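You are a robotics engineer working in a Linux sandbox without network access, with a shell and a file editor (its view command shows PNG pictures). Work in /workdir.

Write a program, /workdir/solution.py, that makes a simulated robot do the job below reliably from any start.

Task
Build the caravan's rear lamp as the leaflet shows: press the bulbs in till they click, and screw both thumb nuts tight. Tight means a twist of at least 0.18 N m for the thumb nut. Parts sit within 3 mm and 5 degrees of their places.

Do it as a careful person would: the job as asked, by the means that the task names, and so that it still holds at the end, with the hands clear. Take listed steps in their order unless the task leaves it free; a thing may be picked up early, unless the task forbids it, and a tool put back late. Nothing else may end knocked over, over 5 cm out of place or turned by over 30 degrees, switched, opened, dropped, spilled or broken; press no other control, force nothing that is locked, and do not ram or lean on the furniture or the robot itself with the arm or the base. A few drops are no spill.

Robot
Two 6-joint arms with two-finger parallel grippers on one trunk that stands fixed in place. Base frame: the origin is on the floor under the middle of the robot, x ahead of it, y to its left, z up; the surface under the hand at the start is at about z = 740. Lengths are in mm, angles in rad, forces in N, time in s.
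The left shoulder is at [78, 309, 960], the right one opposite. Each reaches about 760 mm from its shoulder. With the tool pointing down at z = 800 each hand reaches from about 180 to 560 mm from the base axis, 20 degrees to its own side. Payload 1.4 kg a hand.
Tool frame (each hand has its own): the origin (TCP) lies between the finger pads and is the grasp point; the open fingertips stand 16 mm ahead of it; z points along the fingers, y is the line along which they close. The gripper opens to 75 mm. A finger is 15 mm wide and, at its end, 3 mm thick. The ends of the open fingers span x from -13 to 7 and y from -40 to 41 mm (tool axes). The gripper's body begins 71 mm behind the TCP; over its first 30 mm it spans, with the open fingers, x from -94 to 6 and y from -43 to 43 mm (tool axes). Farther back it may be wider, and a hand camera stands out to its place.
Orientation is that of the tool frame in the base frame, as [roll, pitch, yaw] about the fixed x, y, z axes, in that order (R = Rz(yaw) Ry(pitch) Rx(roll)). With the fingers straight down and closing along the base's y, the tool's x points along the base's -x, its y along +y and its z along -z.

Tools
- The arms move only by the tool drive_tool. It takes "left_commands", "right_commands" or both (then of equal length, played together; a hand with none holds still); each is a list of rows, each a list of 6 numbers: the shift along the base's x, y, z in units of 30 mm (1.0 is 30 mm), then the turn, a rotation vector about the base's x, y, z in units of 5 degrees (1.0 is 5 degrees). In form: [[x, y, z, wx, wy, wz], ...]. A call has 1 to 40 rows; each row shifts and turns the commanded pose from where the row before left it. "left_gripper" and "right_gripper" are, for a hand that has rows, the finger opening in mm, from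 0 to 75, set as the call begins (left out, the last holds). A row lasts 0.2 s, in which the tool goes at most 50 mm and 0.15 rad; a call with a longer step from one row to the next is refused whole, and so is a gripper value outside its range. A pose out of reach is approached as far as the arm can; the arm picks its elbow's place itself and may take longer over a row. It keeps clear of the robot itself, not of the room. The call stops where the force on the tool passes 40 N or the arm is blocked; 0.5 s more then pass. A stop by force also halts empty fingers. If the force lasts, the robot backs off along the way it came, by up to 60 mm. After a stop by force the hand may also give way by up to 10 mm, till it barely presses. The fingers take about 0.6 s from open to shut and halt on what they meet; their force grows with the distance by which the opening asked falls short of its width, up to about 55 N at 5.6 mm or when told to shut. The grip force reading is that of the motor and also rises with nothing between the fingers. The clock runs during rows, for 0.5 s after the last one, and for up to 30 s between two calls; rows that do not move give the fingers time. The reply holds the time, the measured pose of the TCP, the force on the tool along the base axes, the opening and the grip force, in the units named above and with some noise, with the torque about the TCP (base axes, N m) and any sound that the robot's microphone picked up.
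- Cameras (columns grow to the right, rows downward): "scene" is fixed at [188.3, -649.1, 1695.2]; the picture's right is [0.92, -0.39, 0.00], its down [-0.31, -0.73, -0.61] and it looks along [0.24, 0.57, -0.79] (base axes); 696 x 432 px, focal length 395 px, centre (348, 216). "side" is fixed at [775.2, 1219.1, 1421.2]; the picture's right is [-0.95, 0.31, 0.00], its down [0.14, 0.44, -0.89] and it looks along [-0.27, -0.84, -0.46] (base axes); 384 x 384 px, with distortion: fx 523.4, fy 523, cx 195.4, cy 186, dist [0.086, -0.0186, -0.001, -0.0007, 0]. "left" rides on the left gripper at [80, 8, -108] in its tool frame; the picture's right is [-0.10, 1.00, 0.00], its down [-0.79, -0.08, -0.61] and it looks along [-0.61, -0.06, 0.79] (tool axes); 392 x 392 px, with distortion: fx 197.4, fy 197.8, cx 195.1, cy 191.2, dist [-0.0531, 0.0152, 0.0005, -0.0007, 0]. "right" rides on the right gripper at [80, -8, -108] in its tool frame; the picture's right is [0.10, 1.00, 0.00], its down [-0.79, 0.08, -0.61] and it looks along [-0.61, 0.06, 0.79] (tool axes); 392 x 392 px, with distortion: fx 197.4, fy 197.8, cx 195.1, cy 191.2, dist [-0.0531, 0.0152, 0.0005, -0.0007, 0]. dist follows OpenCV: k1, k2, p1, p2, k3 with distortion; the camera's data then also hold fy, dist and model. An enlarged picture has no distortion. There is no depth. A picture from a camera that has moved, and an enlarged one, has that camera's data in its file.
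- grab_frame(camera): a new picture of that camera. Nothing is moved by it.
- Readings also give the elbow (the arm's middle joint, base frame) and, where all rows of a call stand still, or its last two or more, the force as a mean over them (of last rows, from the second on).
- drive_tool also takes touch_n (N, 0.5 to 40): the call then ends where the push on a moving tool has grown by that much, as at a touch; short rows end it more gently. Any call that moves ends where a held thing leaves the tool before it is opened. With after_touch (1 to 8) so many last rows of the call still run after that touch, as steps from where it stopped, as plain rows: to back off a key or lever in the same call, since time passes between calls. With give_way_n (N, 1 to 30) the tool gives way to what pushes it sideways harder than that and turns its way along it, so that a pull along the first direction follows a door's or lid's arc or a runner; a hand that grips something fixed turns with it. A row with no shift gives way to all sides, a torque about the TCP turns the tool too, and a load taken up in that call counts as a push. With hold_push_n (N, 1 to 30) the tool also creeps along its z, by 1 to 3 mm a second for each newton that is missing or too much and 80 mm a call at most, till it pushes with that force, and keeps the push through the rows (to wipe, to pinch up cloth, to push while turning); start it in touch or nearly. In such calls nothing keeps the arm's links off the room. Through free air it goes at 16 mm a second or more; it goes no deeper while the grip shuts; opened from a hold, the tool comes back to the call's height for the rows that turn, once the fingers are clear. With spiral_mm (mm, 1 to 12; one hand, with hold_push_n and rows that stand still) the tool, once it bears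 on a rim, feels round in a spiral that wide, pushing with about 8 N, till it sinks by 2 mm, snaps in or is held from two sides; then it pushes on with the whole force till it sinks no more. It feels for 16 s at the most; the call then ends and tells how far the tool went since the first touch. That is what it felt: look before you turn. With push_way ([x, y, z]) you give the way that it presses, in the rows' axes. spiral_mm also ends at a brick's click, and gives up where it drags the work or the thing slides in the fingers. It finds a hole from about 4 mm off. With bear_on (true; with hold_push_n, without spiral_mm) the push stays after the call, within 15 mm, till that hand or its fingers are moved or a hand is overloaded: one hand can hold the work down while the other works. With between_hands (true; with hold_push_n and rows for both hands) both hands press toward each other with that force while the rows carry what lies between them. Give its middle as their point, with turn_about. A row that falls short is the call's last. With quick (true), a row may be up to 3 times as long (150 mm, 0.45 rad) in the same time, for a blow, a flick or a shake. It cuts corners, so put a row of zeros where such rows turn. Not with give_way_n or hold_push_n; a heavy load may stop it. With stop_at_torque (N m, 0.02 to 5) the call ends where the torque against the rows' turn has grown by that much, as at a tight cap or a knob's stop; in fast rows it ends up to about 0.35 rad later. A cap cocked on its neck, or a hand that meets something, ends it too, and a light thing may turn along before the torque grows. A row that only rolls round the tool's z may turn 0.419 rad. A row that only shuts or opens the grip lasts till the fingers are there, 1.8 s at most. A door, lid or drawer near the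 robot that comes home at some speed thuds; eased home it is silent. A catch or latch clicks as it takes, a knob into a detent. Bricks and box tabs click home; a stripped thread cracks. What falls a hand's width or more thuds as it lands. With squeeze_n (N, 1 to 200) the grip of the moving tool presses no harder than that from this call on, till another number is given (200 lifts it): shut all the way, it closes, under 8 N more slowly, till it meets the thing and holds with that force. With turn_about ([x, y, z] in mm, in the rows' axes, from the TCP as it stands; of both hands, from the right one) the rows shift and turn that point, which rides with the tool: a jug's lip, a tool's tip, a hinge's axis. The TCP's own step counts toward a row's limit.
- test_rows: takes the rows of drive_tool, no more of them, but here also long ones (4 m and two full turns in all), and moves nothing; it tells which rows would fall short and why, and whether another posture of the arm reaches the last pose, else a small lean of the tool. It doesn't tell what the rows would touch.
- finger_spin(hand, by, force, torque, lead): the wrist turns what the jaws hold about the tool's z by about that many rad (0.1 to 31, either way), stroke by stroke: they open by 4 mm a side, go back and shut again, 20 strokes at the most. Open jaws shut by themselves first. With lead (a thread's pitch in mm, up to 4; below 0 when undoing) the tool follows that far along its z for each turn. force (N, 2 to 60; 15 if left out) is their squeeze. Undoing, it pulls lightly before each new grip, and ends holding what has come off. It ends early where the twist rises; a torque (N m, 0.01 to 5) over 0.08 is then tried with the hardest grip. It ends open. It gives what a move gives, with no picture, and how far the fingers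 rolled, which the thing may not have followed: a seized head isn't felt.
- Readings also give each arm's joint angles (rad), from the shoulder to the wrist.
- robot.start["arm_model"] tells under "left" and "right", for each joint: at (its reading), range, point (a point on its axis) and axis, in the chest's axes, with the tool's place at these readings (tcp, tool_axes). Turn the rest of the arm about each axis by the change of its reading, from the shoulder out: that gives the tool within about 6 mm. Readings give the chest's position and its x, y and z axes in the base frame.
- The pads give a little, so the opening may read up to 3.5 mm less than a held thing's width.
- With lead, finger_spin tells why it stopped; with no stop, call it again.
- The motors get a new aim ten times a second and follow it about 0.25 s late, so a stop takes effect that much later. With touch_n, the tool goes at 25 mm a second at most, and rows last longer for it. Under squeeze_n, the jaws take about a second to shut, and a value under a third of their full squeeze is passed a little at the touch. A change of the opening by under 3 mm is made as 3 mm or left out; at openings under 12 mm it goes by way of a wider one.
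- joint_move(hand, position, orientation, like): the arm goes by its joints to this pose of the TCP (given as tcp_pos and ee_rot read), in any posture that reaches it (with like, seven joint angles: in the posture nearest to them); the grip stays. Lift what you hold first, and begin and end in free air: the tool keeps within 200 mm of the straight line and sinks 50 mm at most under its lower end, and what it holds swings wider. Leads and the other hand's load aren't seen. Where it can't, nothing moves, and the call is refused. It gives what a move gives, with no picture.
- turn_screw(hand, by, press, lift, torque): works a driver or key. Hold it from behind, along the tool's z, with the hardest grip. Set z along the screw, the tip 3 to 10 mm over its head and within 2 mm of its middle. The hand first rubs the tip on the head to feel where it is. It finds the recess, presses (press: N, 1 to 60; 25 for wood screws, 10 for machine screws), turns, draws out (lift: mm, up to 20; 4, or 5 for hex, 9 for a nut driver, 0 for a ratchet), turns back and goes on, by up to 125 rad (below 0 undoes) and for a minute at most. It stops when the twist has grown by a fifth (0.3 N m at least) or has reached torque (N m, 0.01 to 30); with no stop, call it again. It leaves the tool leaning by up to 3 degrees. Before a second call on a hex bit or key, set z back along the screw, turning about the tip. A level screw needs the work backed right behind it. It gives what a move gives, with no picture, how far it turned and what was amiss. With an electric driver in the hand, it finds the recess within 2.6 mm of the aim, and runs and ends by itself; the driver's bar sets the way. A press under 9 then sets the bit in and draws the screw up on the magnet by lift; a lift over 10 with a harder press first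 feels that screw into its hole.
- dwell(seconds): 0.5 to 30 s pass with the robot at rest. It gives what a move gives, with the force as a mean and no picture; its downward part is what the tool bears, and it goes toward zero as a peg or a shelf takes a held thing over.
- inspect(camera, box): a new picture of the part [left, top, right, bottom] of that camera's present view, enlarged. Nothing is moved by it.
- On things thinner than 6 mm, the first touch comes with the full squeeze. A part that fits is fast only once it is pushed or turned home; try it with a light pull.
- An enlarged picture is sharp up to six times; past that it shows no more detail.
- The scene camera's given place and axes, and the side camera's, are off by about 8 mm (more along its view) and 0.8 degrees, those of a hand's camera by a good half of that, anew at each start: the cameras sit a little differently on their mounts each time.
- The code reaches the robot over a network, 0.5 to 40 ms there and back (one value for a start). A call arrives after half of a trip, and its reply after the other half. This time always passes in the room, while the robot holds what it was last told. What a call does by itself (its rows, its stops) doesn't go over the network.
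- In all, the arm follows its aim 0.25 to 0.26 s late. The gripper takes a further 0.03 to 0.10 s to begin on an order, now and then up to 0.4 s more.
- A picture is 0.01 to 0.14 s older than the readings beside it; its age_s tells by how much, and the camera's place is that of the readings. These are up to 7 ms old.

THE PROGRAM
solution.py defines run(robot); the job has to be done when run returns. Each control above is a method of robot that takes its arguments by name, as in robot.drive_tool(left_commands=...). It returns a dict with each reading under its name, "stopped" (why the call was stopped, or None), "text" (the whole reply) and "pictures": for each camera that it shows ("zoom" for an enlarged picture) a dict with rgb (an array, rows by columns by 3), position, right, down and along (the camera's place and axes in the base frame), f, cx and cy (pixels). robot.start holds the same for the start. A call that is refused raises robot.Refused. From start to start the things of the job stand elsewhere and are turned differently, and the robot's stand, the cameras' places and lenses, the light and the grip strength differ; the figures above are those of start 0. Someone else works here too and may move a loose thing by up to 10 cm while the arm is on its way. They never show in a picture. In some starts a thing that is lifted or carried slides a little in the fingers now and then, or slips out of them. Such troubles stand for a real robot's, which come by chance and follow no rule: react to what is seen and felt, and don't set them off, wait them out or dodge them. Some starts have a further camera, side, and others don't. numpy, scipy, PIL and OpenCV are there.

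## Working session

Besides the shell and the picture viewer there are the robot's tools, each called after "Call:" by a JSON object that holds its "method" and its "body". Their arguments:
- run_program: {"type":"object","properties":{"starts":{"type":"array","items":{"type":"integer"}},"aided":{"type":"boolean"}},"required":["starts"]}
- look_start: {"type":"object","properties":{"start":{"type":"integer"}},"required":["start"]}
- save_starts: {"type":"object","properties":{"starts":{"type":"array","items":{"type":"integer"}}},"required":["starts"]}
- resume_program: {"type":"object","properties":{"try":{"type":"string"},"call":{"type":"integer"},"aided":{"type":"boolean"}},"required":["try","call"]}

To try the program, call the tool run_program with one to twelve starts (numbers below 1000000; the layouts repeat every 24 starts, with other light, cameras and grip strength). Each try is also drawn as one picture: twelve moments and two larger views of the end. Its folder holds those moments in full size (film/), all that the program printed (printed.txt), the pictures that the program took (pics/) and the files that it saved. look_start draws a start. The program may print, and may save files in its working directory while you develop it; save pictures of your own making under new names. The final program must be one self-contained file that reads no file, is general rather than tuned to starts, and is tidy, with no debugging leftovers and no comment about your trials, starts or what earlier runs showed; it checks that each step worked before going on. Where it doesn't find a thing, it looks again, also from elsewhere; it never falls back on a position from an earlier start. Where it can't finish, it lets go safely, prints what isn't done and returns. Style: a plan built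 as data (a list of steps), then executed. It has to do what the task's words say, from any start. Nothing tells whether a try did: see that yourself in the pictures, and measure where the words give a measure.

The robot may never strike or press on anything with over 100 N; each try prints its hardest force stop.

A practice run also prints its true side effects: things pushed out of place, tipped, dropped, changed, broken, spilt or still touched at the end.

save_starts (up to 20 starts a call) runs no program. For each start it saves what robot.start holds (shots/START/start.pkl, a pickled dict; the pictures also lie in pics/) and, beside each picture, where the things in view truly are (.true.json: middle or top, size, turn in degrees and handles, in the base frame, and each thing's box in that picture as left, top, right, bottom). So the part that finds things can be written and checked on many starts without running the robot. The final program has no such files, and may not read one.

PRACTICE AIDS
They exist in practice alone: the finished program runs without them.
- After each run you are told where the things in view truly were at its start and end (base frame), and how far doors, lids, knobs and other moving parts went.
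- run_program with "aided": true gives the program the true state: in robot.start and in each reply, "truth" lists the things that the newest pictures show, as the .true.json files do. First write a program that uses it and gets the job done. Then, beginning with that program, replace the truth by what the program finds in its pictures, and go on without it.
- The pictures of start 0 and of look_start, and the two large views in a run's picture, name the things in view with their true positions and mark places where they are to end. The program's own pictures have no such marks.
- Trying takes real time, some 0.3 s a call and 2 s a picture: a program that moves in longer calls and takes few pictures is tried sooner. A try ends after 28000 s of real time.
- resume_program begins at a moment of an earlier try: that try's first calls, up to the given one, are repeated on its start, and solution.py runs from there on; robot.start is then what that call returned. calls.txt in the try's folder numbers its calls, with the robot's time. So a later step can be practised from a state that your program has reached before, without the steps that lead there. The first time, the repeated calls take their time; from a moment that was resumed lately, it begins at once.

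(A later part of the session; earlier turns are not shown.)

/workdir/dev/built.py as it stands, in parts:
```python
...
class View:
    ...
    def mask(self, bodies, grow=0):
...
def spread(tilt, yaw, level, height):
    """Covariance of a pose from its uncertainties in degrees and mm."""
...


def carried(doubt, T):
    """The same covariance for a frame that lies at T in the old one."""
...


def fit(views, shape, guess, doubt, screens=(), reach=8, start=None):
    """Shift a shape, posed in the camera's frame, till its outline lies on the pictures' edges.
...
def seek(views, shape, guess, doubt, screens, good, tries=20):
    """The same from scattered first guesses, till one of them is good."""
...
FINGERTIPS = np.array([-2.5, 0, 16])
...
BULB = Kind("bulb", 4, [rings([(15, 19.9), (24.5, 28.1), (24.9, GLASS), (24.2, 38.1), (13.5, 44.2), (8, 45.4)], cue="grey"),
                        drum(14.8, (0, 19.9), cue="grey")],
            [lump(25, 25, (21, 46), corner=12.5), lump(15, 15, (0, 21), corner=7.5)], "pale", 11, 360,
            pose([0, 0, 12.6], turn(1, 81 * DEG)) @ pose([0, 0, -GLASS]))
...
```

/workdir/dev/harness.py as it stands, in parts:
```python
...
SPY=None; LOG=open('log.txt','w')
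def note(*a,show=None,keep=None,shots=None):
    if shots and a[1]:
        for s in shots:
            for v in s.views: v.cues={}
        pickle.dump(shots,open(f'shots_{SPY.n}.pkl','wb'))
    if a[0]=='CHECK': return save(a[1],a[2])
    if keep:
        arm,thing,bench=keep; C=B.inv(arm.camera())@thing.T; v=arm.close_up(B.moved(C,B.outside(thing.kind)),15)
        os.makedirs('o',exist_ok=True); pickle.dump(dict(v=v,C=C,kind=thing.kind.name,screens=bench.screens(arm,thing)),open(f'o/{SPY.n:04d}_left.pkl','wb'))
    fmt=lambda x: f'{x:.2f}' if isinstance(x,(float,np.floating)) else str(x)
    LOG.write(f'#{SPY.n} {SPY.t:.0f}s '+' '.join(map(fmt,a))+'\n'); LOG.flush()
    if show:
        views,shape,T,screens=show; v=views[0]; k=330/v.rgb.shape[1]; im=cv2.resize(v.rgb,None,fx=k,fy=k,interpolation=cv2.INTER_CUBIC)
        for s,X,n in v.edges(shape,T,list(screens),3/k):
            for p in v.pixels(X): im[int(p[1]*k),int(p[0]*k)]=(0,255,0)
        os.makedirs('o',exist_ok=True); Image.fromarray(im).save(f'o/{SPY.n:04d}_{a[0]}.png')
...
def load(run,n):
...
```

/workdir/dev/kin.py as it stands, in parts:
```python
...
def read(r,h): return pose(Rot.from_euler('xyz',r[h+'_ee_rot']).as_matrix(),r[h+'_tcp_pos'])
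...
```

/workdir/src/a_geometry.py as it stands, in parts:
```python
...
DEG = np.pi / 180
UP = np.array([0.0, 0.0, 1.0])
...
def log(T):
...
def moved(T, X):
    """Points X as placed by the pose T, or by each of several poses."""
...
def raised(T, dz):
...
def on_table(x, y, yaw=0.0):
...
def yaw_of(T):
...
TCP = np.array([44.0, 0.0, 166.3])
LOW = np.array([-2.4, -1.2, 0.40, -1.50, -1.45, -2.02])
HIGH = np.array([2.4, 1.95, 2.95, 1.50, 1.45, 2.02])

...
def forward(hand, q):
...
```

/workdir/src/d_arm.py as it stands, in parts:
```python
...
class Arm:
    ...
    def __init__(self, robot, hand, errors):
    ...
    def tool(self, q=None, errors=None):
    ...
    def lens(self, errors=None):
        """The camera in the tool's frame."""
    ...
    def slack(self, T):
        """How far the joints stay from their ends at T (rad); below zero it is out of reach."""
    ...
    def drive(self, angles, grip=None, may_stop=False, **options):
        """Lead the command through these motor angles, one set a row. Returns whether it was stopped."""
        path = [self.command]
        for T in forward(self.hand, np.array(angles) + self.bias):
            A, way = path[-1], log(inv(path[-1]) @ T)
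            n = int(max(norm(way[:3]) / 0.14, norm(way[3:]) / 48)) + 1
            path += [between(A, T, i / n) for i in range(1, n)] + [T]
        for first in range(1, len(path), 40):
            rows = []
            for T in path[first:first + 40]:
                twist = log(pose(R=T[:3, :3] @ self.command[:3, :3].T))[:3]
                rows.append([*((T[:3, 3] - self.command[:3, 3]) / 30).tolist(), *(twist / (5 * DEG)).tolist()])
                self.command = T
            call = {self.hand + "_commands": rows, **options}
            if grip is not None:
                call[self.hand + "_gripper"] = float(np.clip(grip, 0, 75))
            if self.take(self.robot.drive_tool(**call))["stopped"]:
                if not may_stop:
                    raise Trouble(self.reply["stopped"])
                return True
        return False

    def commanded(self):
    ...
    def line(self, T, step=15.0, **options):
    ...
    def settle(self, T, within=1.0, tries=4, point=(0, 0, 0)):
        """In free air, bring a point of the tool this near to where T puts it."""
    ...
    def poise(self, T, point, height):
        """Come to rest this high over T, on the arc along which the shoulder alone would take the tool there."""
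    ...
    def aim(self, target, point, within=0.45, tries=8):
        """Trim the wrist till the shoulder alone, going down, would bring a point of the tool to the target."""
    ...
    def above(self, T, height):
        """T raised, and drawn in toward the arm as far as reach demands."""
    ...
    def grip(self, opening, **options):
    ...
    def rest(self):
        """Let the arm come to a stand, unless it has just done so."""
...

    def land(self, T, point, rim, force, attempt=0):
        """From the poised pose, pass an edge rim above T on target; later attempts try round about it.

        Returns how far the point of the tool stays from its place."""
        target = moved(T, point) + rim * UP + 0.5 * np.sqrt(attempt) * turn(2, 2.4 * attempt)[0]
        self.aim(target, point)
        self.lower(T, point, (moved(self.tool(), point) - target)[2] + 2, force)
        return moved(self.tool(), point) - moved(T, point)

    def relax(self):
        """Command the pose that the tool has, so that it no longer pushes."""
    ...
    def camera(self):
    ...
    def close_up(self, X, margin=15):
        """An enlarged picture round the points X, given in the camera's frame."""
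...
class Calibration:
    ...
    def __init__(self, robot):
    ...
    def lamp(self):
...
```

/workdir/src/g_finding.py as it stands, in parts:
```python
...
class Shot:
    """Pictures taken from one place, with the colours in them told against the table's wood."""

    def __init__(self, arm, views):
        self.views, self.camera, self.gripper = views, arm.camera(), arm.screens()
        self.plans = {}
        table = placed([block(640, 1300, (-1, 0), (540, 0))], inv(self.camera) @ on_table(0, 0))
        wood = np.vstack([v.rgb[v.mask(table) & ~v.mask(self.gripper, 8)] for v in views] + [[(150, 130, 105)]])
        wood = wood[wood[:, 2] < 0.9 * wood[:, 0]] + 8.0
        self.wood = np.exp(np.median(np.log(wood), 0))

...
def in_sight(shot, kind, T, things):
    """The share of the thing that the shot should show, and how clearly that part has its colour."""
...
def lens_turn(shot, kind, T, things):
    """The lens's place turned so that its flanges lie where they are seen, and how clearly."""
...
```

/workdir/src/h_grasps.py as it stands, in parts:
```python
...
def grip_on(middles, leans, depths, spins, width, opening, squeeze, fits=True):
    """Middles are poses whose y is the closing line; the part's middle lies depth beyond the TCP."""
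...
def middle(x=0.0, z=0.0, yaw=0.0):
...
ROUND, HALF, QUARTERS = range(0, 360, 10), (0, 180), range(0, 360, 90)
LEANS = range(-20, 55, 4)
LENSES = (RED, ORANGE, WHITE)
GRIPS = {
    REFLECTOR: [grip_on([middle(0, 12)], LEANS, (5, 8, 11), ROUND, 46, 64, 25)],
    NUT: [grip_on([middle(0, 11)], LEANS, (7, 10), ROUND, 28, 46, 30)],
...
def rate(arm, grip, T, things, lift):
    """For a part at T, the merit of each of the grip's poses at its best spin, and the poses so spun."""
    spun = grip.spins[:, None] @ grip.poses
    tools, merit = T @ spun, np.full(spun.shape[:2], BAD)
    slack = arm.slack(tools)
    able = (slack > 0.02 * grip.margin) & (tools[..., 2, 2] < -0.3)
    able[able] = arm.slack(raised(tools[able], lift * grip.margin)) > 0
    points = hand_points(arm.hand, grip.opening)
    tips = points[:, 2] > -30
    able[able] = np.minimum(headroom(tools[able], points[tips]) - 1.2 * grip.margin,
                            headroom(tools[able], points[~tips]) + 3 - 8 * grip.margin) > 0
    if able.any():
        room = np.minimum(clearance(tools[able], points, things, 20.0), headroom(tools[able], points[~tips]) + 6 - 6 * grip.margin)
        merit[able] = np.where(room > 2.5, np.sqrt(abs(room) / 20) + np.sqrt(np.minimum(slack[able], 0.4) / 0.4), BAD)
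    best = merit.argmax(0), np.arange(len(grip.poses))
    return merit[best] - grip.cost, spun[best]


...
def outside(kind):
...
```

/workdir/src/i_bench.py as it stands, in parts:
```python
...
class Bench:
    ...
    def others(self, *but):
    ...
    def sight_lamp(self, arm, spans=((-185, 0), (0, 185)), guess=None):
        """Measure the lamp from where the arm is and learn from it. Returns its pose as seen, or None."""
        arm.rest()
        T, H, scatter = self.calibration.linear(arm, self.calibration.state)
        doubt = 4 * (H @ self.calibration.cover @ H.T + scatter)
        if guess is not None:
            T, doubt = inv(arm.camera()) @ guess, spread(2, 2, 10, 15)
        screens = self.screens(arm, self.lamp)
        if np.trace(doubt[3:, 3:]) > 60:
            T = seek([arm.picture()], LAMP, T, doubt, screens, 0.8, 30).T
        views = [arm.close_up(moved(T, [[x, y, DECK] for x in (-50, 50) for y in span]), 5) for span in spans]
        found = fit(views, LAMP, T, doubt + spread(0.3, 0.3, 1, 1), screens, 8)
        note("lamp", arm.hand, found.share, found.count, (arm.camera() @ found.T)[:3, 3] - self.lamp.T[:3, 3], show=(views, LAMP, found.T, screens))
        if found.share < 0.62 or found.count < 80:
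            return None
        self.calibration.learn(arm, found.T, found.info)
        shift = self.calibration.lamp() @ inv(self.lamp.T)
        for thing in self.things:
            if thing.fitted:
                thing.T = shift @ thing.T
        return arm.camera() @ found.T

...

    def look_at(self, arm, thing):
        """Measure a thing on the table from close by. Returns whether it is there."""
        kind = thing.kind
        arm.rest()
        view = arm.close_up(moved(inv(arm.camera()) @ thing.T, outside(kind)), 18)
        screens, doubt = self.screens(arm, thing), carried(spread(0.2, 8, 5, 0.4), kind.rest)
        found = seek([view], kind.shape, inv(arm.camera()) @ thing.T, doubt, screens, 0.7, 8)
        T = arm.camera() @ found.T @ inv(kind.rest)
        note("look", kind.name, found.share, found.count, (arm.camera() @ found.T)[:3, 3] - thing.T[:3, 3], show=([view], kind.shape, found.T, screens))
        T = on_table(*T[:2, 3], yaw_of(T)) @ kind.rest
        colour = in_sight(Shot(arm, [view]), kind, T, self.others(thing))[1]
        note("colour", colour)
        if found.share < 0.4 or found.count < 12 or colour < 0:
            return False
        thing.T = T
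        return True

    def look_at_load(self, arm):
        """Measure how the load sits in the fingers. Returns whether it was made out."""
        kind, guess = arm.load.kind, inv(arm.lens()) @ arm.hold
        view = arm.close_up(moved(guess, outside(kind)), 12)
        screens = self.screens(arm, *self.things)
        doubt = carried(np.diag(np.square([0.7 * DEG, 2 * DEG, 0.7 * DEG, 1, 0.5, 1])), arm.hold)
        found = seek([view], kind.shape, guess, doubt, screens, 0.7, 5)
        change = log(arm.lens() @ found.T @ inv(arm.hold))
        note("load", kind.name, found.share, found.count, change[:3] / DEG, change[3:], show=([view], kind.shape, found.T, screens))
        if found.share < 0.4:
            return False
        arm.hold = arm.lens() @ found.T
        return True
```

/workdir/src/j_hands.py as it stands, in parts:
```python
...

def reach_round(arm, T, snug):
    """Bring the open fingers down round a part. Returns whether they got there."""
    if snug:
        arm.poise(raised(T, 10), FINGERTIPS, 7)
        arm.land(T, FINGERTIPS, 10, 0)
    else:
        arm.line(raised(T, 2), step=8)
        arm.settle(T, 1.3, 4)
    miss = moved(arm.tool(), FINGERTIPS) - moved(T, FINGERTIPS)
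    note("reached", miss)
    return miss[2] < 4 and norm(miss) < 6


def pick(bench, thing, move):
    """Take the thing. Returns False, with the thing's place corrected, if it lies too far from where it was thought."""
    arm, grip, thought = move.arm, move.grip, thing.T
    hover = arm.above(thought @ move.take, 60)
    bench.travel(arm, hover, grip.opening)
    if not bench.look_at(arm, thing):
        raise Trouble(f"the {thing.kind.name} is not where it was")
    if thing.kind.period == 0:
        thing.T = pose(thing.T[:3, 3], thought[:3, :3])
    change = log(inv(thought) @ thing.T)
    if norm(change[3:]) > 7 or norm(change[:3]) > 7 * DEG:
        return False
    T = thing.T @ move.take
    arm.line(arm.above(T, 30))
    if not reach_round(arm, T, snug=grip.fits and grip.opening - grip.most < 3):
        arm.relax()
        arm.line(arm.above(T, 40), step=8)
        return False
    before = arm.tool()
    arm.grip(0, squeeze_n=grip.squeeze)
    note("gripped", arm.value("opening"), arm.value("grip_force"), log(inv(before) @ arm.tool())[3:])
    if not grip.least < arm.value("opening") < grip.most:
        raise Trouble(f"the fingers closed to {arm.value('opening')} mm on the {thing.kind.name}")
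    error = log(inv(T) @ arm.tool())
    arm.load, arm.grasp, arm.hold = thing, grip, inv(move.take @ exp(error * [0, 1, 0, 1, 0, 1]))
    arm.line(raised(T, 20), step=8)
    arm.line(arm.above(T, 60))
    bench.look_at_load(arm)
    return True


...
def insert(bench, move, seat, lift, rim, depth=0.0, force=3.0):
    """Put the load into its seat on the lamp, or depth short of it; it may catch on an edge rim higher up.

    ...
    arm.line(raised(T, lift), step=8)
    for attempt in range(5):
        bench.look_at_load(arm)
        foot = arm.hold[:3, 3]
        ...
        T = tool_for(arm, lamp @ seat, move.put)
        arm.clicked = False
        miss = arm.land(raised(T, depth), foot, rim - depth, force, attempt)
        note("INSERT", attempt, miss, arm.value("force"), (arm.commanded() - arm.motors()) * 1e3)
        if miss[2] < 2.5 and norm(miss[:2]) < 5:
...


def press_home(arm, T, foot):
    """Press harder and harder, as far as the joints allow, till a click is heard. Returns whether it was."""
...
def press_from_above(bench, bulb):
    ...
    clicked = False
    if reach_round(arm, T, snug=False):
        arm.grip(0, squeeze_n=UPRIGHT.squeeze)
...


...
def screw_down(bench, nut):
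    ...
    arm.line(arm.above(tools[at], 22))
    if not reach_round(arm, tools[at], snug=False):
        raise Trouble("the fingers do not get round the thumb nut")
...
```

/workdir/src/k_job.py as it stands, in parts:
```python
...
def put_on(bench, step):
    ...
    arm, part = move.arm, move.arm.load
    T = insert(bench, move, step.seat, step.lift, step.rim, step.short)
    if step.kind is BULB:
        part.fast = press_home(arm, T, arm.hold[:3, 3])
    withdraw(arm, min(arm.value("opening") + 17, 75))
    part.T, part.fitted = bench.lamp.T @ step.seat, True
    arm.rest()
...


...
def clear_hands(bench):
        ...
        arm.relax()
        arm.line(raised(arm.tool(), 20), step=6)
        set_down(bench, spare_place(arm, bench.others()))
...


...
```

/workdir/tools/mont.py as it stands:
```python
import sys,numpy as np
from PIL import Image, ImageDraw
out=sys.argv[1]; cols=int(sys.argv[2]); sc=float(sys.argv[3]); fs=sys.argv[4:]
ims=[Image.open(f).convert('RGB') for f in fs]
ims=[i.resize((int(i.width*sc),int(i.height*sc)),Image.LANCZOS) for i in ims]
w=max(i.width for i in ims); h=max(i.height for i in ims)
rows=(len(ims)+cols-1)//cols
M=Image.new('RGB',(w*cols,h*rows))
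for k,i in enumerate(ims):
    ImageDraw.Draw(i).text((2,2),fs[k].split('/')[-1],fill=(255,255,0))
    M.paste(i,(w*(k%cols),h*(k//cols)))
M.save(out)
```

View /tmp/m.png

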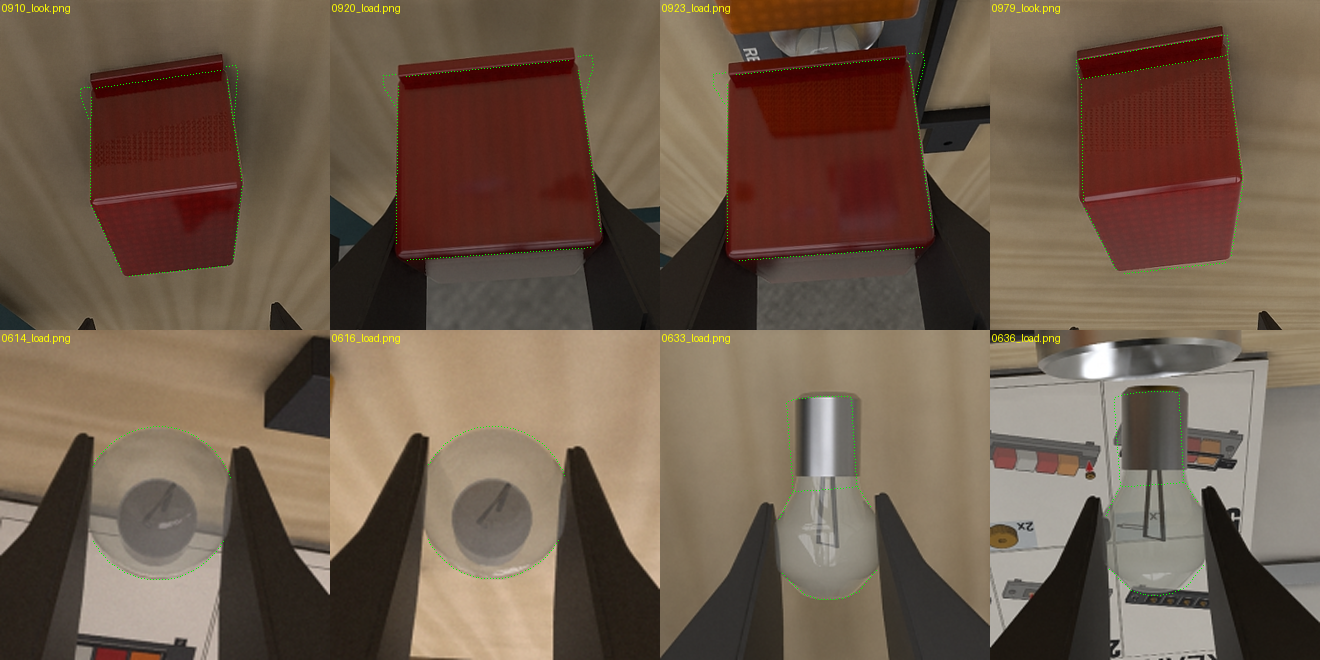

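```bash
cd /workdir; cat > dev/ed.py <<'E'
def sub(f,a,b,n=1):
    f='/workdir/src/'+f if '/' not in f else f
    s=open(f).read(); assert s.count(a)>=1,(f,a); open(f,'w').write(s.replace(a,b,n))
def cut(f,a,b,new):
    f='/workdir/src/'+f; s=open(f).read(); i=s.index(a); j=s.index(b,i) if b else len(s); open(f,'w').write(s[:i]+new+s[j:])
E
PYTHONPATH=dev python - <<'E'
from ed import *
sub('a_geometry.py','''LOW = np.array([-2.4, -1.2, 0.40, -1.50, -1.45, -2.02])
''','''LOW = np.array([-2.4, -1.2, 0.55, -1.50, -1.45, -2.02])
STRETCH = 0.13       # how much straighter still the elbow may be for a far part; then the force reading runs wild
''')
f='d_arm.py'
sub(f,"forward(self.hand, np.array(angles) + self.bias):","forward(self.hand, np.clip(np.array(angles) + self.bias, LOW - [0, 0, STRETCH, 0, 0, 0], HIGH)):")
cut(f,"    def land(","        self.aim(target",'''    def land(self, T, point, rim, force, aside):
        """From the poised pose, go down to T past an edge rim above it, aiming this far aside of the true way.

        Returns how far the point of the tool stays from its place."""
        target = moved(T, point) + rim * UP + aside
''')
f='h_grasps.py'
sub(f,"    slack = arm.slack(tools)\n    able = (slack > 0.02 * grip.margin) & (tools[..., 2, 2] < -0.3)\n    able[able] = arm.slack(raised(tools[able], lift * grip.margin)) > 0",
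"    slack = arm.slack(tools) + STRETCH * (1 - grip.margin)\n    able = (slack > 0.02) & (tools[..., 2, 2] < -0.3)\n    if grip.margin:\n        able[able] = arm.slack(raised(tools[able], lift)) > 0")
sub(f,"REFLECTOR: [grip_on([middle(0, 12)], LEANS, (5, 8, 11), ROUND, 46, 64, 25)],",
"REFLECTOR: [grip_on([middle(0, 12)], range(-12, 25, 4), (5, 8), ROUND, 46, 64, 25),\n                grip_on([middle(0, 12)], range(28, 55, 4), (5, 8, 11), ROUND, 46, 64, 25, fits=False)],")
f='g_finding.py'
sub(f,"def __init__(self, arm, views):","def __init__(self, arm, views, screens=()):")
sub(f,"~v.mask(self.gripper, 8)] for v in views]","~v.mask([*self.gripper, *screens], 8)] for v in views]")
f='i_bench.py'
sub(f,"found.share < 0.62 or found.count < 80","found.share < 0.7 or found.count < 80")
cut(f,"    def look_at(",None,'''    def look_at(self, arm, thing):
        """Measure a thing on the table from close by. Returns whether it is there."""
        kind = thing.kind
        arm.rest()
        view = arm.close_up(moved(inv(arm.camera()) @ thing.T, outside(kind)), 18)
        shot, screens = Shot(arm, [view], self.screens(arm)), self.screens(arm, thing)
        doubt = carried(spread(0.2, 8, 5, 0.4), kind.rest)
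        found = seek([view], kind.shape, inv(arm.camera()) @ thing.T, doubt, screens, 0.7, 8)
        T = arm.camera() @ found.T @ inv(kind.rest)
        T = on_table(*T[:2, 3], yaw_of(T)) @ kind.rest
        if kind in LENSES:
            T, clear = lens_turn(shot, kind, T, self.others(thing))
            note("flanges", clear, yaw_of(inv(thing.T) @ T) / DEG)
        colour = in_sight(shot, kind, T, self.others(thing))[1]
        note("look", kind.name, found.share, found.count, T[:3, 3] - thing.T[:3, 3], colour, show=([view], kind.shape, found.T, screens), raw=(shot, inv(arm.camera()) @ thing.T, found.T))
        if found.share < 0.4 or found.count < 12 or colour < 0:
            return False
        thing.T = T
        return True

    def look_at_load(self, arm, fresh=False):
        """Measure how the load sits in the fingers; unless the grip is fresh, only a clear change counts."""
        kind, guess = arm.load.kind, inv(arm.lens()) @ arm.hold
        view = arm.close_up(moved(guess, outside(kind)), 12)
        screens = self.screens(arm, *self.things)
        doubt = carried(np.diag(np.square([0.7 * DEG, 2 * DEG, 0.7 * DEG, 1, 0.5, 1])), arm.hold)
        same = fit([view], kind.shape, guess, doubt * 1e-4, screens, 3)
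        found = seek([view], kind.shape, guess, doubt, screens, 0.7, 5)
        change = log(arm.lens() @ found.T @ inv(arm.hold))
        note("load", kind.name, found.share, found.count, change[:3] / DEG, change[3:], same.share, show=([view], kind.shape, found.T, screens), raw=(view, guess, found.T, arm.hold, arm.tool(), screens))
        if found.share > max(0.4, 0 if fresh else same.share + 0.15):
            arm.hold = arm.lens() @ found.T


''')
f='j_hands.py'
cut(f,"def reach_round","def pick",'''def reach_round(arm, T):
    """Bring the open fingers down round a part. Returns whether they got there."""
    arm.line(raised(T, 2), step=8)
    arm.settle(T, 1.3, 4)
    miss = moved(arm.tool(), FINGERTIPS) - moved(T, FINGERTIPS)
    note("reached", miss)
    return miss[2] < 4 and norm(miss) < 6


def slip_over(bench, arm, thing, take):
    """The same for fingers that barely span the part, with tries to either side."""
    for aside in (0, 1, -1, 2, -2):
        arm.poise(raised(thing.T @ take, 9), FINGERTIPS, 7)
        if not aside and not bench.look_at(arm, thing):
            break
        T = thing.T @ take
        miss = arm.land(T, FINGERTIPS, 9, 0, aside * T[:3, 1])
        note("SLIP OVER", aside, miss)
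        if miss[2] < 4:
            return True
        arm.relax()
        arm.line(raised(T, 20), step=6)
    return False


''')
sub(f,'''    if not reach_round(arm, T, snug=grip.fits and grip.opening - grip.most < 3):
''','''    snug = grip.fits and grip.opening - grip.most < 3
    if not (slip_over(bench, arm, thing, move.take) if snug else reach_round(arm, T)):
''')
sub(f,"    before = arm.tool()\n","    before, T = arm.tool(), thing.T @ move.take\n")
sub(f,"    arm.line(arm.above(T, 60))\n    bench.look_at_load(arm)","    arm.line(arm.above(T, 60))\n    bench.look_at_load(arm, fresh=True)")
sub(f,"    for attempt in range(5):\n        bench.look_at_load","    for attempt, (across, along) in enumerate(((0, 0), (0, 1.2), (0, -1.2), (1, 0), (-1, 0), (0, 2.4), (0, -2.4))):\n        bench.look_at_load")
sub(f,"rim - depth, force, attempt)","rim - depth, force, across * T[:3, 1] + along * np.cross(UP, T[:3, 1]))")
sub(f,"reach_round(arm, T, snug=False)","reach_round(arm, T)")
sub(f,"reach_round(arm, tools[at], snug=False)","reach_round(arm, tools[at])")
sub(f,"        arm.clicked = False\n        miss","        miss")
f='k_job.py'
sub(f,'''    T = insert(bench, move, step.seat, step.lift, step.rim, step.short)
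    if step.kind is BULB:
        part.fast = press_home(arm, T, arm.hold[:3, 3])
''','''    arm.clicked = False
    insert(bench, move, step.seat, step.lift, step.rim, step.short)
''')
sub(f,"part.T, part.fitted = bench.lamp.T @ step.seat, True","part.T, part.fitted, part.fast = bench.lamp.T @ step.seat, True, arm.clicked")
sub(f,"        arm.line(raised(arm.tool(), 20), step=6)","        arm.line(arm.above(arm.tool(), 20), step=6)")
f='/workdir/dev/harness.py'
sub(f,"shots=None):","shots=None,raw=None):\n    if raw:\n        for v in getattr(raw[0],'views',raw[:1]): v.cues={}\n        os.makedirs('o',exist_ok=True); pickle.dump((a[1],raw),open(f'o/{SPY.n:04d}_{a[0]}.pkl','wb'))")
E
python dev/mk.py; (python dev/t20.py 15 0 9 11 3 > /tmp/a.txt 2>&1 &  python dev/t20.py 0 1 7 10 11 > /tmp/b.txt 2>&1; wait); cat /tmp/a.txt /tmp/b.txt
```

```text
0|fr r2.1 r1.7(20)|15
9|bu!596[o60 2.0 l30 t-0] r2.0 r1.3(63)|bu!730NONE|fr l2.5 l1.8(20)|12
11|bu!571[o60 1.9 l36 t-0] r2.0 r1.2(69)|bu!730[o38 1.1 l52 t8] r1.7 r2.4 r1.3(63)|fr l2.4 r2.0(16)|17
3|fr l2.4 r2.0(16)|th!706[o40 0.9 l52 t0] l1.7 r2.2(0)|16
1|re!690[o58 1.6 l50 t-8] r2.0 l2.0|bu!652[o60 2.0 l46 t0] r2.0 r2.4 r1.3(63)|fr l2.7 l2.2(0)|19
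7|bu!658[o60 1.8 l48 t0] r2.0 r2.2 r1.3(63)|bu!625[o60 2.0 l44 t0] r2.0 l1.2(69)|fr r2.1 r2.1(12)|18
10|fr r1.7 r2.1(12)|15
11|bu!716[o38 1.6 l50 t8] r1.8 r1.8 r1.3(63)|fr l2.5 r2.1(12)|18
```

Call:
{"method": "run_program", "body": {"starts": [5,7,9,11]}}

```text
start 5: the program ran to its end; ended at 1791 s after 1128 calls; force stops 0; side effects: none; picture: runs/029_start5/film.png
truly, at the start (base frame, mm): lamp reflector middle [615.0, 393.0, 751.0], turned -21.0 degrees; orange lens middle [278.0, -39.0, 769.0], turned -84.0 degrees; lamp reflector middle [324.0, 479.0, 751.0], turned -86.0 degrees; red lens middle [516.0, 428.0, 769.0], turned -179.0 degrees; lamp reflector middle [371.0, 152.0, 751.0], turned -32.0 degrees; white lens middle [627.0, 590.0, 769.0], turned 88.0 degrees; lamp reflector middle [318.0, -297.0, 751.0], turned -28.0 degrees; red lens middle [399.0, -72.0, 769.0], turned -46.0 degrees; lens frame middle [617.0, 161.0, 746.0], turned -90.0 degrees; light bulb middle [378.0, -214.0, 751.0], turned -97.0 degrees; light bulb middle [538.0, -110.0, 751.0], turned 95.0 degrees; light bulb middle [500.0, -347.0, 751.0], turned -44.0 degrees; light bulb middle [601.0, -162.0, 751.0], turned -146.0 degrees; thumb nut middle [379.0, 380.0, 748.0], turned 164.0 degrees; thumb nut middle [390.0, 274.0, 748.0], turned -42.0 degrees; bulb holder middle [540.0, -255.0, 748.0], turned -90.0 degrees
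truly, at the end (base frame, mm): lamp reflector middle [495.0, 181.0, 776.0], turned -129.0 degrees; orange lens middle [495.0, 243.0, 789.0], turned -90.0 degrees; lamp reflector middle [495.0, 244.0, 776.0], turned 5.0 degrees; red lens middle [495.0, 182.0, 789.0], turned 90.0 degrees; lamp reflector middle [495.0, 119.0, 776.0], turned -104.0 degrees; white lens middle [495.0, 120.0, 789.0], turned -90.0 degrees; lamp reflector middle [494.0, 57.0, 776.0], turned -33.0 degrees; red lens middle [494.0, 58.0, 789.0], turned -90.0 degrees; lens frame middle [495.0, 149.0, 770.0], turned -90.0 degrees; light bulb middle [495.0, 119.0, 788.0], turned -174.0 degrees; light bulb middle [495.0, 243.0, 788.0], turned -148.0 degrees; light bulb middle [495.0, 57.0, 788.0], turned -169.0 degrees; light bulb middle [495.0, 181.0, 788.0], turned 158.0 degrees; thumb nut middle [495.0, 310.0, 784.0], turned -123.0 degrees; thumb nut middle [495.0, -10.0, 784.0], turned -134.0 degrees; bulb holder middle [540.0, -255.0, 748.0], turned -90.0 degrees

start 7: the program ran to its end; ended at 3383 s after 1905 calls; force stops 0; side effects: none; picture: runs/029_start7/film.png
truly, at the start (base frame, mm): lamp reflector middle [547.0, 208.0, 751.0], turned 118.0 degrees; orange lens middle [318.0, -190.0, 769.0], turned -166.0 degrees; lamp reflector middle [316.0, 39.0, 751.0], turned 140.0 degrees; red lens middle [462.0, 289.0, 769.0], turned -12.0 degrees; lamp reflector middle [350.0, -437.0, 751.0], turned -57.0 degrees; white lens middle [269.0, 177.0, 769.0], turned -35.0 degrees; lamp reflector middle [436.0, -320.0, 751.0], turned 90.0 degrees; red lens middle [605.0, -571.0, 769.0], turned -86.0 degrees; lens frame middle [632.0, -49.0, 746.0], turned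 -84.0 degrees; light bulb middle [625.0, -382.0, 751.0], turned -15.0 degrees; light bulb middle [577.0, -271.0, 751.0], turned 61.0 degrees; light bulb middle [728.0, -309.0, 751.0], turned 62.0 degrees; light bulb middle [679.0, -446.0, 751.0], turned 46.0 degrees; thumb nut middle [513.0, 398.0, 748.0], turned 97.0 degrees; thumb nut middle [698.0, 257.0, 748.0], turned -36.0 degrees; bulb holder middle [540.0, -455.0, 748.0], turned -90.0 degrees
truly, at the end (base frame, mm): lamp reflector middle [494.0, 43.0, 776.0], turned 31.0 degrees; orange lens middle [495.0, 43.0, 789.0], turned -90.0 degrees; lamp reflector middle [494.0, -19.0, 776.0], turned -124.0 degrees; red lens middle [495.0, -19.0, 789.0], turned -90.0 degrees; lamp reflector middle [495.0, -142.0, 776.0], turned 29.0 degrees; white lens middle [495.0, -81.0, 789.0], turned -90.0 degrees; lamp reflector middle [494.0, -81.0, 776.0], turned -176.0 degrees; red lens middle [495.0, -143.0, 789.0], turned -90.0 degrees; lens frame middle [496.0, -51.0, 770.0], turned 90.0 degrees; light bulb middle [495.0, -19.0, 788.0], turned -168.0 degrees; light bulb middle [495.0, 43.0, 788.0], turned 149.0 degrees; light bulb middle [495.0, -143.0, 788.0], turned -161.0 degrees; light bulb middle [495.0, -81.0, 788.0], turned -171.0 degrees; thumb nut middle [494.0, -210.0, 784.0], turned -104.0 degrees; thumb nut middle [495.0, 110.0, 789.0], turned 69.0 degrees; bulb holder middle [540.0, -455.0, 748.0], turned -90.0 degrees
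GAVE UP thumb nut 2 tight

start 9: the program ran to its end; ended at 1066 s after 779 calls; force stops 0; side effects: none; picture: runs/029_start9/film.png
truly, at the start (base frame, mm): lamp reflector middle [624.0, 456.0, 751.0], turned 50.0 degrees; orange lens middle [407.0, -455.0, 769.0], turned -109.0 degrees; lamp reflector middle [350.0, 231.0, 751.0], turned -147.0 degrees; red lens middle [420.0, 421.0, 769.0], turned 147.0 degrees; lamp reflector middle [388.0, 10.0, 751.0], turned 175.0 degrees; white lens middle [683.0, 319.0, 769.0], turned 164.0 degrees; lamp reflector middle [314.0, -105.0, 751.0], turned -83.0 degrees; red lens middle [529.0, -323.0, 769.0], turned 167.0 degrees; lens frame middle [625.0, 61.0, 746.0], turned -89.0 degrees; light bulb middle [639.0, -231.0, 751.0], turned -77.0 degrees; light bulb middle [783.0, -395.0, 751.0], turned -59.0 degrees; light bulb middle [457.0, -254.0, 751.0], turned -69.0 degrees; light bulb middle [351.0, -174.0, 751.0], turned -146.0 degrees; thumb nut middle [375.0, 127.0, 748.0], turned 54.0 degrees; thumb nut middle [698.0, 417.0, 748.0], turned 62.0 degrees; bulb holder middle [540.0, -405.0, 748.0], turned -90.0 degrees
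truly, at the end (base frame, mm): lamp reflector middle [494.0, 93.0, 776.0], turned -52.0 degrees; orange lens middle [407.0, -455.0, 769.0], turned -109.0 degrees; lamp reflector middle [495.0, 31.0, 776.0], turned 124.0 degrees; red lens middle [420.0, 421.0, 769.0], turned 147.0 degrees; lamp reflector middle [494.0, -30.0, 776.0], turned -94.0 degrees; white lens middle [683.0, 319.0, 769.0], turned 164.0 degrees; lamp reflector middle [495.0, -93.0, 776.0], turned 8.0 degrees; red lens middle [529.0, -323.0, 769.0], turned 167.0 degrees; lens frame middle [625.0, 61.0, 746.0], turned -89.0 degrees; light bulb middle [495.0, -31.0, 788.0], turned 143.0 degrees; light bulb middle [783.0, -395.0, 751.0], turned -59.0 degrees; light bulb middle [495.0, 31.0, 788.0], turned 150.0 degrees; light bulb middle [495.0, 93.0, 788.0], turned 170.0 degrees; thumb nut middle [375.0, 127.0, 748.0], turned 54.0 degrees; thumb nut middle [698.0, 417.0, 748.0], turned 62.0 degrees; bulb holder middle [540.0, -405.0, 748.0], turned -90.0 degrees
GAVE UP bulb 4 in its socket

start 11: the program ran to its end; ended at 2309 s after 1528 calls; force stops 0; side effects: none; picture: runs/029_start11/film.png
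truly, at the start (base frame, mm): lamp reflector middle [344.0, 43.0, 751.0], turned -34.0 degrees; orange lens middle [284.0, -373.0, 769.0], turned -163.0 degrees; lamp reflector middle [568.0, 288.0, 751.0], turned 76.0 degrees; red lens middle [532.0, 488.0, 769.0], turned 154.0 degrees; lamp reflector middle [403.0, -429.0, 751.0], turned -171.0 degrees; white lens middle [371.0, 292.0, 769.0], turned -30.0 degrees; lamp reflector middle [732.0, -311.0, 751.0], turned 27.0 degrees; red lens middle [534.0, -331.0, 769.0], turned 27.0 degrees; lens frame middle [639.0, 48.0, 746.0], turned -89.0 degrees; light bulb middle [732.0, -473.0, 751.0], turned 147.0 degrees; light bulb middle [434.0, -319.0, 751.0], turned -140.0 degrees; light bulb middle [566.0, -552.0, 751.0], turned -55.0 degrees; light bulb middle [630.0, -385.0, 751.0], turned -37.0 degrees; thumb nut middle [407.0, 156.0, 748.0], turned 159.0 degrees; thumb nut middle [535.0, 383.0, 748.0], turned 89.0 degrees; bulb holder middle [540.0, -455.0, 748.0], turned -90.0 degrees
truly, at the end (base frame, mm): lamp reflector middle [495.0, -18.0, 776.0], turned 53.0 degrees; orange lens middle [495.0, 42.0, 789.0], turned 90.0 degrees; lamp reflector middle [495.0, 43.0, 776.0], turned -15.0 degrees; red lens middle [495.0, -19.0, 789.0], turned 90.0 degrees; lamp reflector middle [495.0, -143.0, 776.0], turned -79.0 degrees; white lens middle [495.0, -81.0, 789.0], turned -90.0 degrees; lamp reflector middle [495.0, -80.0, 776.0], turned 110.0 degrees; red lens middle [419.0, -147.0, 777.0], turned 89.0 degrees; lens frame middle [495.0, -50.0, 770.0], turned -90.0 degrees; light bulb middle [495.0, -143.0, 788.0], turned 117.0 degrees; light bulb middle [495.0, 43.0, 788.0], turned -156.0 degrees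; light bulb middle [495.0, -81.0, 788.0], turned 170.0 degrees; light bulb middle [495.0, -19.0, 788.0], turned 126.0 degrees; thumb nut middle [495.0, -210.0, 784.0], turned 179.0 degrees; thumb nut middle [495.0, 110.0, 790.0], turned 152.0 degrees; bulb holder middle [540.0, -455.0, 748.0], turned -90.0 degrees
```

```bash
cd /workdir; tools/ins 029; for s in 5 7 9 11; do echo == $s; tools/lg 029_start$s 'TROUBLE|HEARD [^s]|TIGHT|survey \[.[a-z]|SLIP OVER -?[1-9]|STOPPED.*(tool|blocked)' 130 | head -24; grep pushed runs/029_start$s/log.txt | awk '{printf "%s ",$4}'; echo; done
```

```text
029_start11 refL12:o refR16:xxxo refR4:xo refR0:o bulR69:o bulR63:xo bulL63:o bulR69:o lenL44:o lenL28:xxxxxxx lenL28:o lenR4:o lenR4:xxxxxxx lenR0:o fraR12:xo nutL0:xxo nutR24:xo
029_start5 refL0:o refL24:o refL8:o refR24:o bulR63:o bulR63:o bulR69:xxxxo bulR63:o lenL0:o lenL8:o lenL8:o lenL20:o fraL4:o nutL0:o nutL32:o
029_start7 refL8:o refR16:o refR4:o refR0:o bulR63:o bulL63:o bulL63:o bulR63:xo lenR28:o lenL24:o lenR20:o lenR0:o fraL20:o nutL0:xxxxxxx nutL36:o nutR0:xxxxxo
029_start9 refL24:o refL12:xo refR8:xxxxo refR0:o bulR63:o bulL63:o bulR63:o
== 5
#229 317s TROUBLE reflector 3 over its socket the reflector is not where it was
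#655 934s STOPPED stopped in row 4 (left hand): the held thing left the tool; the commanded pose is now the measured one
#655 934s TROUBLE white lens over bulb 3 the white lens has slipped out of the fingers
#822 1158s SLIP OVER 1 [ 1.1 -0.7  9.4]
#830 1171s SLIP OVER -1 [ 1.8 -3.8  9.7]
#838 1185s SLIP OVER 2 [ 2.7 -1.4  9.8]
#845 1195s SLIP OVER -2 [-0.5 -0.3  0.1]
#874 1234s STOPPED stopped in row 1 (left hand): the held thing left the tool; the commanded pose is now the measured one
#874 1234s TROUBLE thumb nut 1 on its stud the thumb nut has slipped out of the fingers
#1017 1521s TIGHT [0.02, 0.07, 0.03, 0.07, 0.1, 0.07, -0.15, 0.31, 0.5, 0.57]
#1123 1779s TIGHT [0.07, 0.1, 0.03, 0.1, 0.08, 0.02, -0.24, 0.34, 0.39, 0.46]
21 21 18 21 
== 7
#166 225s survey ['orange lens']
#823 1296s SLIP OVER 1 [1.  1.5 9.8]
#829 1305s SLIP OVER -1 [1.9 1.6 9.9]
#835 1314s SLIP OVER 2 [-2.9 -0.9  0.3]
#873 1370s STOPPED stopped in row 3 (left hand): the held thing left the tool; the commanded pose is now the measured one
#873 1370s TROUBLE thumb nut 1 on its stud the thumb nut has slipped out of the fingers
#1021 1541s TROUBLE thumb nut 1 on its stud the thumb nut does not go into its seat
#1146 1721s TIGHT [0.05, 0.18, 0.35, 0.07, 0.08, 0.11, -0.06, 0.08, 0.39, 0.55]
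#1264 1902s TROUBLE thumb nut 2 tight the fingers closed to 14.5 mm on the thumb nut
#1426 2279s TROUBLE thumb nut 2 tight the thumb nut turns without getting tight
#1585 2645s TROUBLE thumb nut 2 tight the thumb nut turns without getting tight
#1745 3014s TROUBLE thumb nut 2 tight the thumb nut turns without getting tight
#1905 3383s TROUBLE thumb nut 2 tight the thumb nut turns without getting tight
21 21 21 21 
== 9
#547 799s TROUBLE bulb 4 in its socket no part is found that can be taken to its place
#605 866s TROUBLE bulb 4 in its socket no part is found that can be taken to its place
#663 932s TROUBLE bulb 4 in its socket no part is found that can be taken to its place
#721 1000s TROUBLE bulb 4 in its socket no part is found that can be taken to its place
#779 1066s TROUBLE bulb 4 in its socket no part is found that can be taken to its place
18 24 21 
== 11
#200 271s TROUBLE reflector 2 over its socket the fingers closed to 0.0 mm on the reflector
#631 896s TROUBLE bulb 4 in its socket no part is found that can be taken to its place
#909 1287s TROUBLE red lens over bulb 2 the red lens does not go into its seat
#1164 1656s TROUBLE red lens over bulb 4 the red lens does not go into its seat
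#1301 1858s SLIP OVER 1 [-2.9 -0.2 -0.4]
#1419 2036s TIGHT [0.0, -0.09, 0.3, 0.57, 0.65]
#1523 2301s TIGHT [0.06, 0.07, 0.05, 0.09, 0.07, 0.07, 0.09, -0.08, 0.34, 0.51]
21 15 18 21 
```

```bash
cd /workdir; sh(){ awk -v a=$2 -v b=$3 '{n=substr($1,2)+0} n>=a && n<=b' runs/$1/log.txt | grep -v -E "${4:-settle|travel|aim}" | cut -c1-${5:-125}; }; cat > tools/sh <<'E'
#!/bin/bash
awk -v a=$2 -v b=$3 '{n=substr($1,2)+0} n>=a && n<=b' /workdir/runs/$1/log.txt | grep -v -E "${4:-settle|travel|aim}" | sed 's/stopped in row/row/; s/; the commanded.*//' | cut -c1-${5:-125}
E
chmod +x tools/sh; tools/sh 029_start7 1080 1150; echo; tools/sh 029_start7 1236 1380 'settle|travel|aim|lamp' | head -24; echo;  tools/sh 029_start11 1380 1420 'settle|travel|aim|lamp'
```

```text
#1081 1606s survey []
#1081 1606s CHECKPOINT 17
#1081 1606s move thumb nut [687.2 263.5 740. ] 1.74 left True 46 36.00 36.00
#1084 1612s look thumb nut 1.00 70 [ 2.2 -0.9  0. ] 0.86
#1090 1624s reached [ 0.2 -0.1 -0.9]
#1091 1626s gripped 27.10 31.70 [ 0.2 -0.3 -0.3]
#1094 1628s load thumb nut 0.98 55 [-0.  -0.4  0.1] [-0.7 -0.3 -0.7] 0.00
#1097 1634s load thumb nut 0.53 54 [ 0.  -0.5  0. ] [-0.2 -0.1  0.1] 0.51
#1102 1638s lamp left 0.92 343 [-0.2 -0.3  0.3]
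#1106 1647s INSERT 0 [-0.2  0.  -1.7] [-1.2, -0.1, 4.5] [ -1.   28.   11.   10.6 -19.    5.4]
#1112 1652s left thumb nut 1 on its stud
#1112 1652s CHECKPOINT 18
#1112 1652s strokes left 208 0.00
#1119 1667s reached [1.4 0.8 1.4]
#1122 1678s STOPPED row 22 (left hand): the torque grew by the amount asked
#1128 1684s STOPPED row 8 (left hand): the torque grew by the amount asked
#1131 1686s stroke 11 [0.05, 0.18, 0.35] [4.3, -1.3, 1.2] 26.40 [ 1.9  1.7 -3.7] None
#1138 1703s stroke 14 [0.07, 0.08, 0.11] [4.8, -1.4, 0.7] 26.60 [ 2.   1.8 -2.6] None
#1143 1719s STOPPED row 21 (left hand): the torque grew by the amount asked
#1146 1721s TIGHT [0.05, 0.18, 0.35, 0.07, 0.08, 0.11, -0.06, 0.08, 0.39, 0.55]
#1150 1726s CHECKPOINT 19
#1150 1726s move thumb nut [346.4  29.1 740. ] 2.22 right True 46 0.00 0.00

#1247 1867s INSERT 5 [-0.1 -1.  -4.5] [0.4, -1.1, -0.2] [ -0.7  16.7   8.2  -1.1 -25.   -5.3]
#1253 1872s left thumb nut 2 on its stud
#1253 1872s CHECKPOINT 20
#1253 1872s strokes right 204 0.00
#1257 1881s reached [ 0.1 -0.7  1.8]
#1260 1893s stroke 2 [0.0, 0.02] [3.0, -0.5, 0.5] 26.20 [-0.3  2.9  0.6] None
#1264 1902s TROUBLE thumb nut 2 tight the fingers closed to 14.5 mm on the thumb nut
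#1318 1955s survey []
#1318 1955s CHECKPOINT 20
#1318 1955s strokes right 204 0.00
#1326 1972s reached [1.4 0.  2.8]
#1329 1983s stroke 2 [0.0, 0.07] [-0.2, 0.1, 1.1] 26.00 [-0.7  2.5  0.9] None
#1334 1999s stroke 3 [0.0, 0.07, 0.05] [3.8, -0.1, 2.2] 26.60 [ 0.   2.5 -1. ] None
#1339 2014s stroke 4 [0.07, 0.05, 0.02] [0.2, 0.9, 1.3] 26.60 [ 0.2  1.2 -0. ] None
#1344 2030s stroke 5 [0.05, 0.02, 0.04] [0.8, -0.2, 0.7] 26.20 [ 0.1  1.8 -0.3] None
#1349 2046s stroke 6 [0.02, 0.04, 0.03] [0.9, -1.1, 2.4] 26.80 [ 0.   2.6 -0.6] None
#1354 2061s stroke 7 [0.04, 0.03, 0.01] [0.1, 0.5, 2.9] 26.60 [ 0.1  1.8 -1.2] None
#1359 2076s stroke 8 [0.03, 0.01, 0.04] [3.0, 0.4, 1.8] 26.40 [-0.5  2.6 -2.4] None
#1364 2092s stroke 9 [0.01, 0.04, 0.02] [3.9, 0.9, 1.5] 26.80 [-0.4  2.7 -1.6] None
#1369 2108s stroke 10 [0.04, 0.02, 0.04] [3.7, 0.5, 2.5] 26.40 [-0.4  2.2 -1.7] None
#1374 2123s stroke 11 [0.02, 0.04, 0.02] [5.3, 1.7, 1.8] 26.80 [-0.3  2.2 -0.9] None
#1379 2139s stroke 12 [0.04, 0.02, 0.02] [5.1, 0.4, 1.3] 26.80 [ 0.1  2.4 -0.2] None

#1392 1997s INSERT 1 [ 2.5 -0.3  7.6] [-3.3, 1.3, 5.1] [  1.3  41.1  11.9 -17.5  24.8  -8.6]
#1395 1999s load thumb nut 0.51 47 [-0.1  0.1  0. ] [-0.   0.  -0.2] 0.46
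#1403 2010s INSERT 2 [-0.5 -0.6 -2.3] [2.0, -1.9, 5.0] [ 1.1 28.4  8.1  0.1  4.3 -3.3]
#1409 2015s left thumb nut 1 on its stud
#1409 2015s CHECKPOINT 18
#1409 2015s strokes left 204 0.00
#1413 2023s reached [0.2 1.3 0.2]
#1416 2034s STOPPED row 22 (left hand): the torque grew by the amount asked
#1419 2036s TIGHT [0.0, -0.09, 0.3, 0.57, 0.65]
```

```bash
cd /workdir; tools/sh 029_start11 780 905 'settle|travel|aim' 100 | head -22; echo ...; tools/sh 029_start11 1164 1275 'settle|travel|aim' 100 | head -24; o=runs/029_start11/o; python tools/mont.py /tmp/m.png 4 1 $(ls $o/*.png | awk -F/ '$4>="0790" && $4<="0835"' | head -4) $(ls $o/*.png | awk -F/ '$4>="1220" && $4<="1270"' | head -8)
```

```text
#780 1107s flanges 334.99 0.23
#780 1107s look orange lens 0.91 189 [-1.1  0.2  0. ] 0.86
#783 1112s reached [ 0.9 -0.3 -0.9]
#784 1114s gripped 55.40 21.50 [-0.1 -0.2  0. ]
#787 1116s load orange lens 0.85 168 [ 0.2  0.1 -0.6] [ 0.2  0.1 -0. ] 0.75
#790 1121s load orange lens 0.84 167 [-0.   0.8 -0.1] [ 0.2  0.  -0. ] 0.82
#795 1126s lamp left 0.92 327 [0.4 0.2 0. ]
#798 1133s INSERT 0 [-0.8  0.6 -1.1] [0.3, 0.3, 3.3] [  2.2  33.   11.3  12.6 -11.6  -1.9]
#804 1139s left orange lens over bulb 1
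#804 1139s CHECKPOINT 13
#804 1139s move red lens [535.4 490.4 740. ] 2.36 left True 75 28.00 28.00
#807 1143s flanges 334.83 -0.70
#807 1143s look red lens 0.89 167 [-1.4 -3.9  0. ] 0.99
#812 1153s reached [-0.6  0.5 -0.1]
#813 1155s gripped 55.40 22.20 [ 0.1 -0.5 -0. ]
#816 1157s load red lens 0.90 162 [-0.6  0.1  0.3] [-1.1  0.1 -0.9] 0.40
#819 1162s load red lens 0.36 164 [ 1.9  3.6 -0.3] [ 3.9 -0.5  2.3] 0.16
#824 1166s lamp left 1.00 105 [0.5 0.  0.1]
#829 1178s INSERT 0 [-0.   0.3  8.3] [2.7, -2.1, 7.9] [  1.7  45.9  26.8 -15.9   2.    5.8]
#832 1180s load red lens 0.31 160 [-0.6 -1.2  0.6] [2.  0.1 1.3] 0.28
#837 1184s lamp left 1.00 99 [-0.  -0.  -0.1]
#846 1203s INSERT 1 [ 0.3 -0.5  7.2] [3.4, -1.7, 7.7] [  0.6  44.   24.9 -11.2  -3.8   0.3]
...
#1164 1656s TROUBLE red lens over bulb 4 the red lens does not go into its seat
#1168 1662s load red lens 0.13 140 [ 0.2  0.9 -0.1] [0.6 0.2 0.6] 0.14
#1170 1666s set down [ 1.1  1.4 10. ]
#1224 1717s survey []
#1224 1717s CHECKPOINT 15
#1224 1717s move red lens [330.5  -7.8 740. ] 2.64 right True 75 0.00 0.00
#1228 1728s flanges 234.49 -0.95
#1228 1728s look red lens 0.86 164 [-0.5  1.4  0. ] 0.90
#1233 1738s reached [-0.1  0.3  0.2]
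#1234 1740s gripped 55.40 20.70 [-0.2  0.  -1. ]
#1237 1742s load red lens 0.84 134 [-0.   0.5  0.2] [-1.   0.2  0.2] 0.35
#1240 1746s load red lens 0.72 132 [-0.3 -2.4 -0.1] [ 0.6 -0.5  1.3] 0.59
#1245 1751s lamp right 0.92 459 [ 0.3 -0.5 -0.3]
#1248 1758s INSERT 0 [-0.7  0.4 -1. ] [2.8, 1.5, 4.2] [ -4.4  33.    5.3   1.3 -19.6  -4.4]
#1254 1764s left red lens over bulb 4
#1254 1764s CHECKPOINT 16
#1254 1764s move frame [637.8  45.8 740. ] 1.88 left False 73 24.00 24.00
#1258 1776s look frame 0.96 313 [-0.1  0.7  0. ] 0.93
#1264 1788s reached [ 2.6 -0.6  2.7]
#1265 1790s gripped 55.20 58.20 [1.5 0.1 1.4]
#1268 1792s load frame 0.92 272 [-0.5 -0.6 -0. ] [-0.8  0.3 -0.5] 0.41
#1270 1798s load frame 0.92 271 [-0.  -0.1 -0. ] [ 0.1  0.1 -0.2] 0.91
#1272 1802s set down [-4.   7.7 25.5]
```

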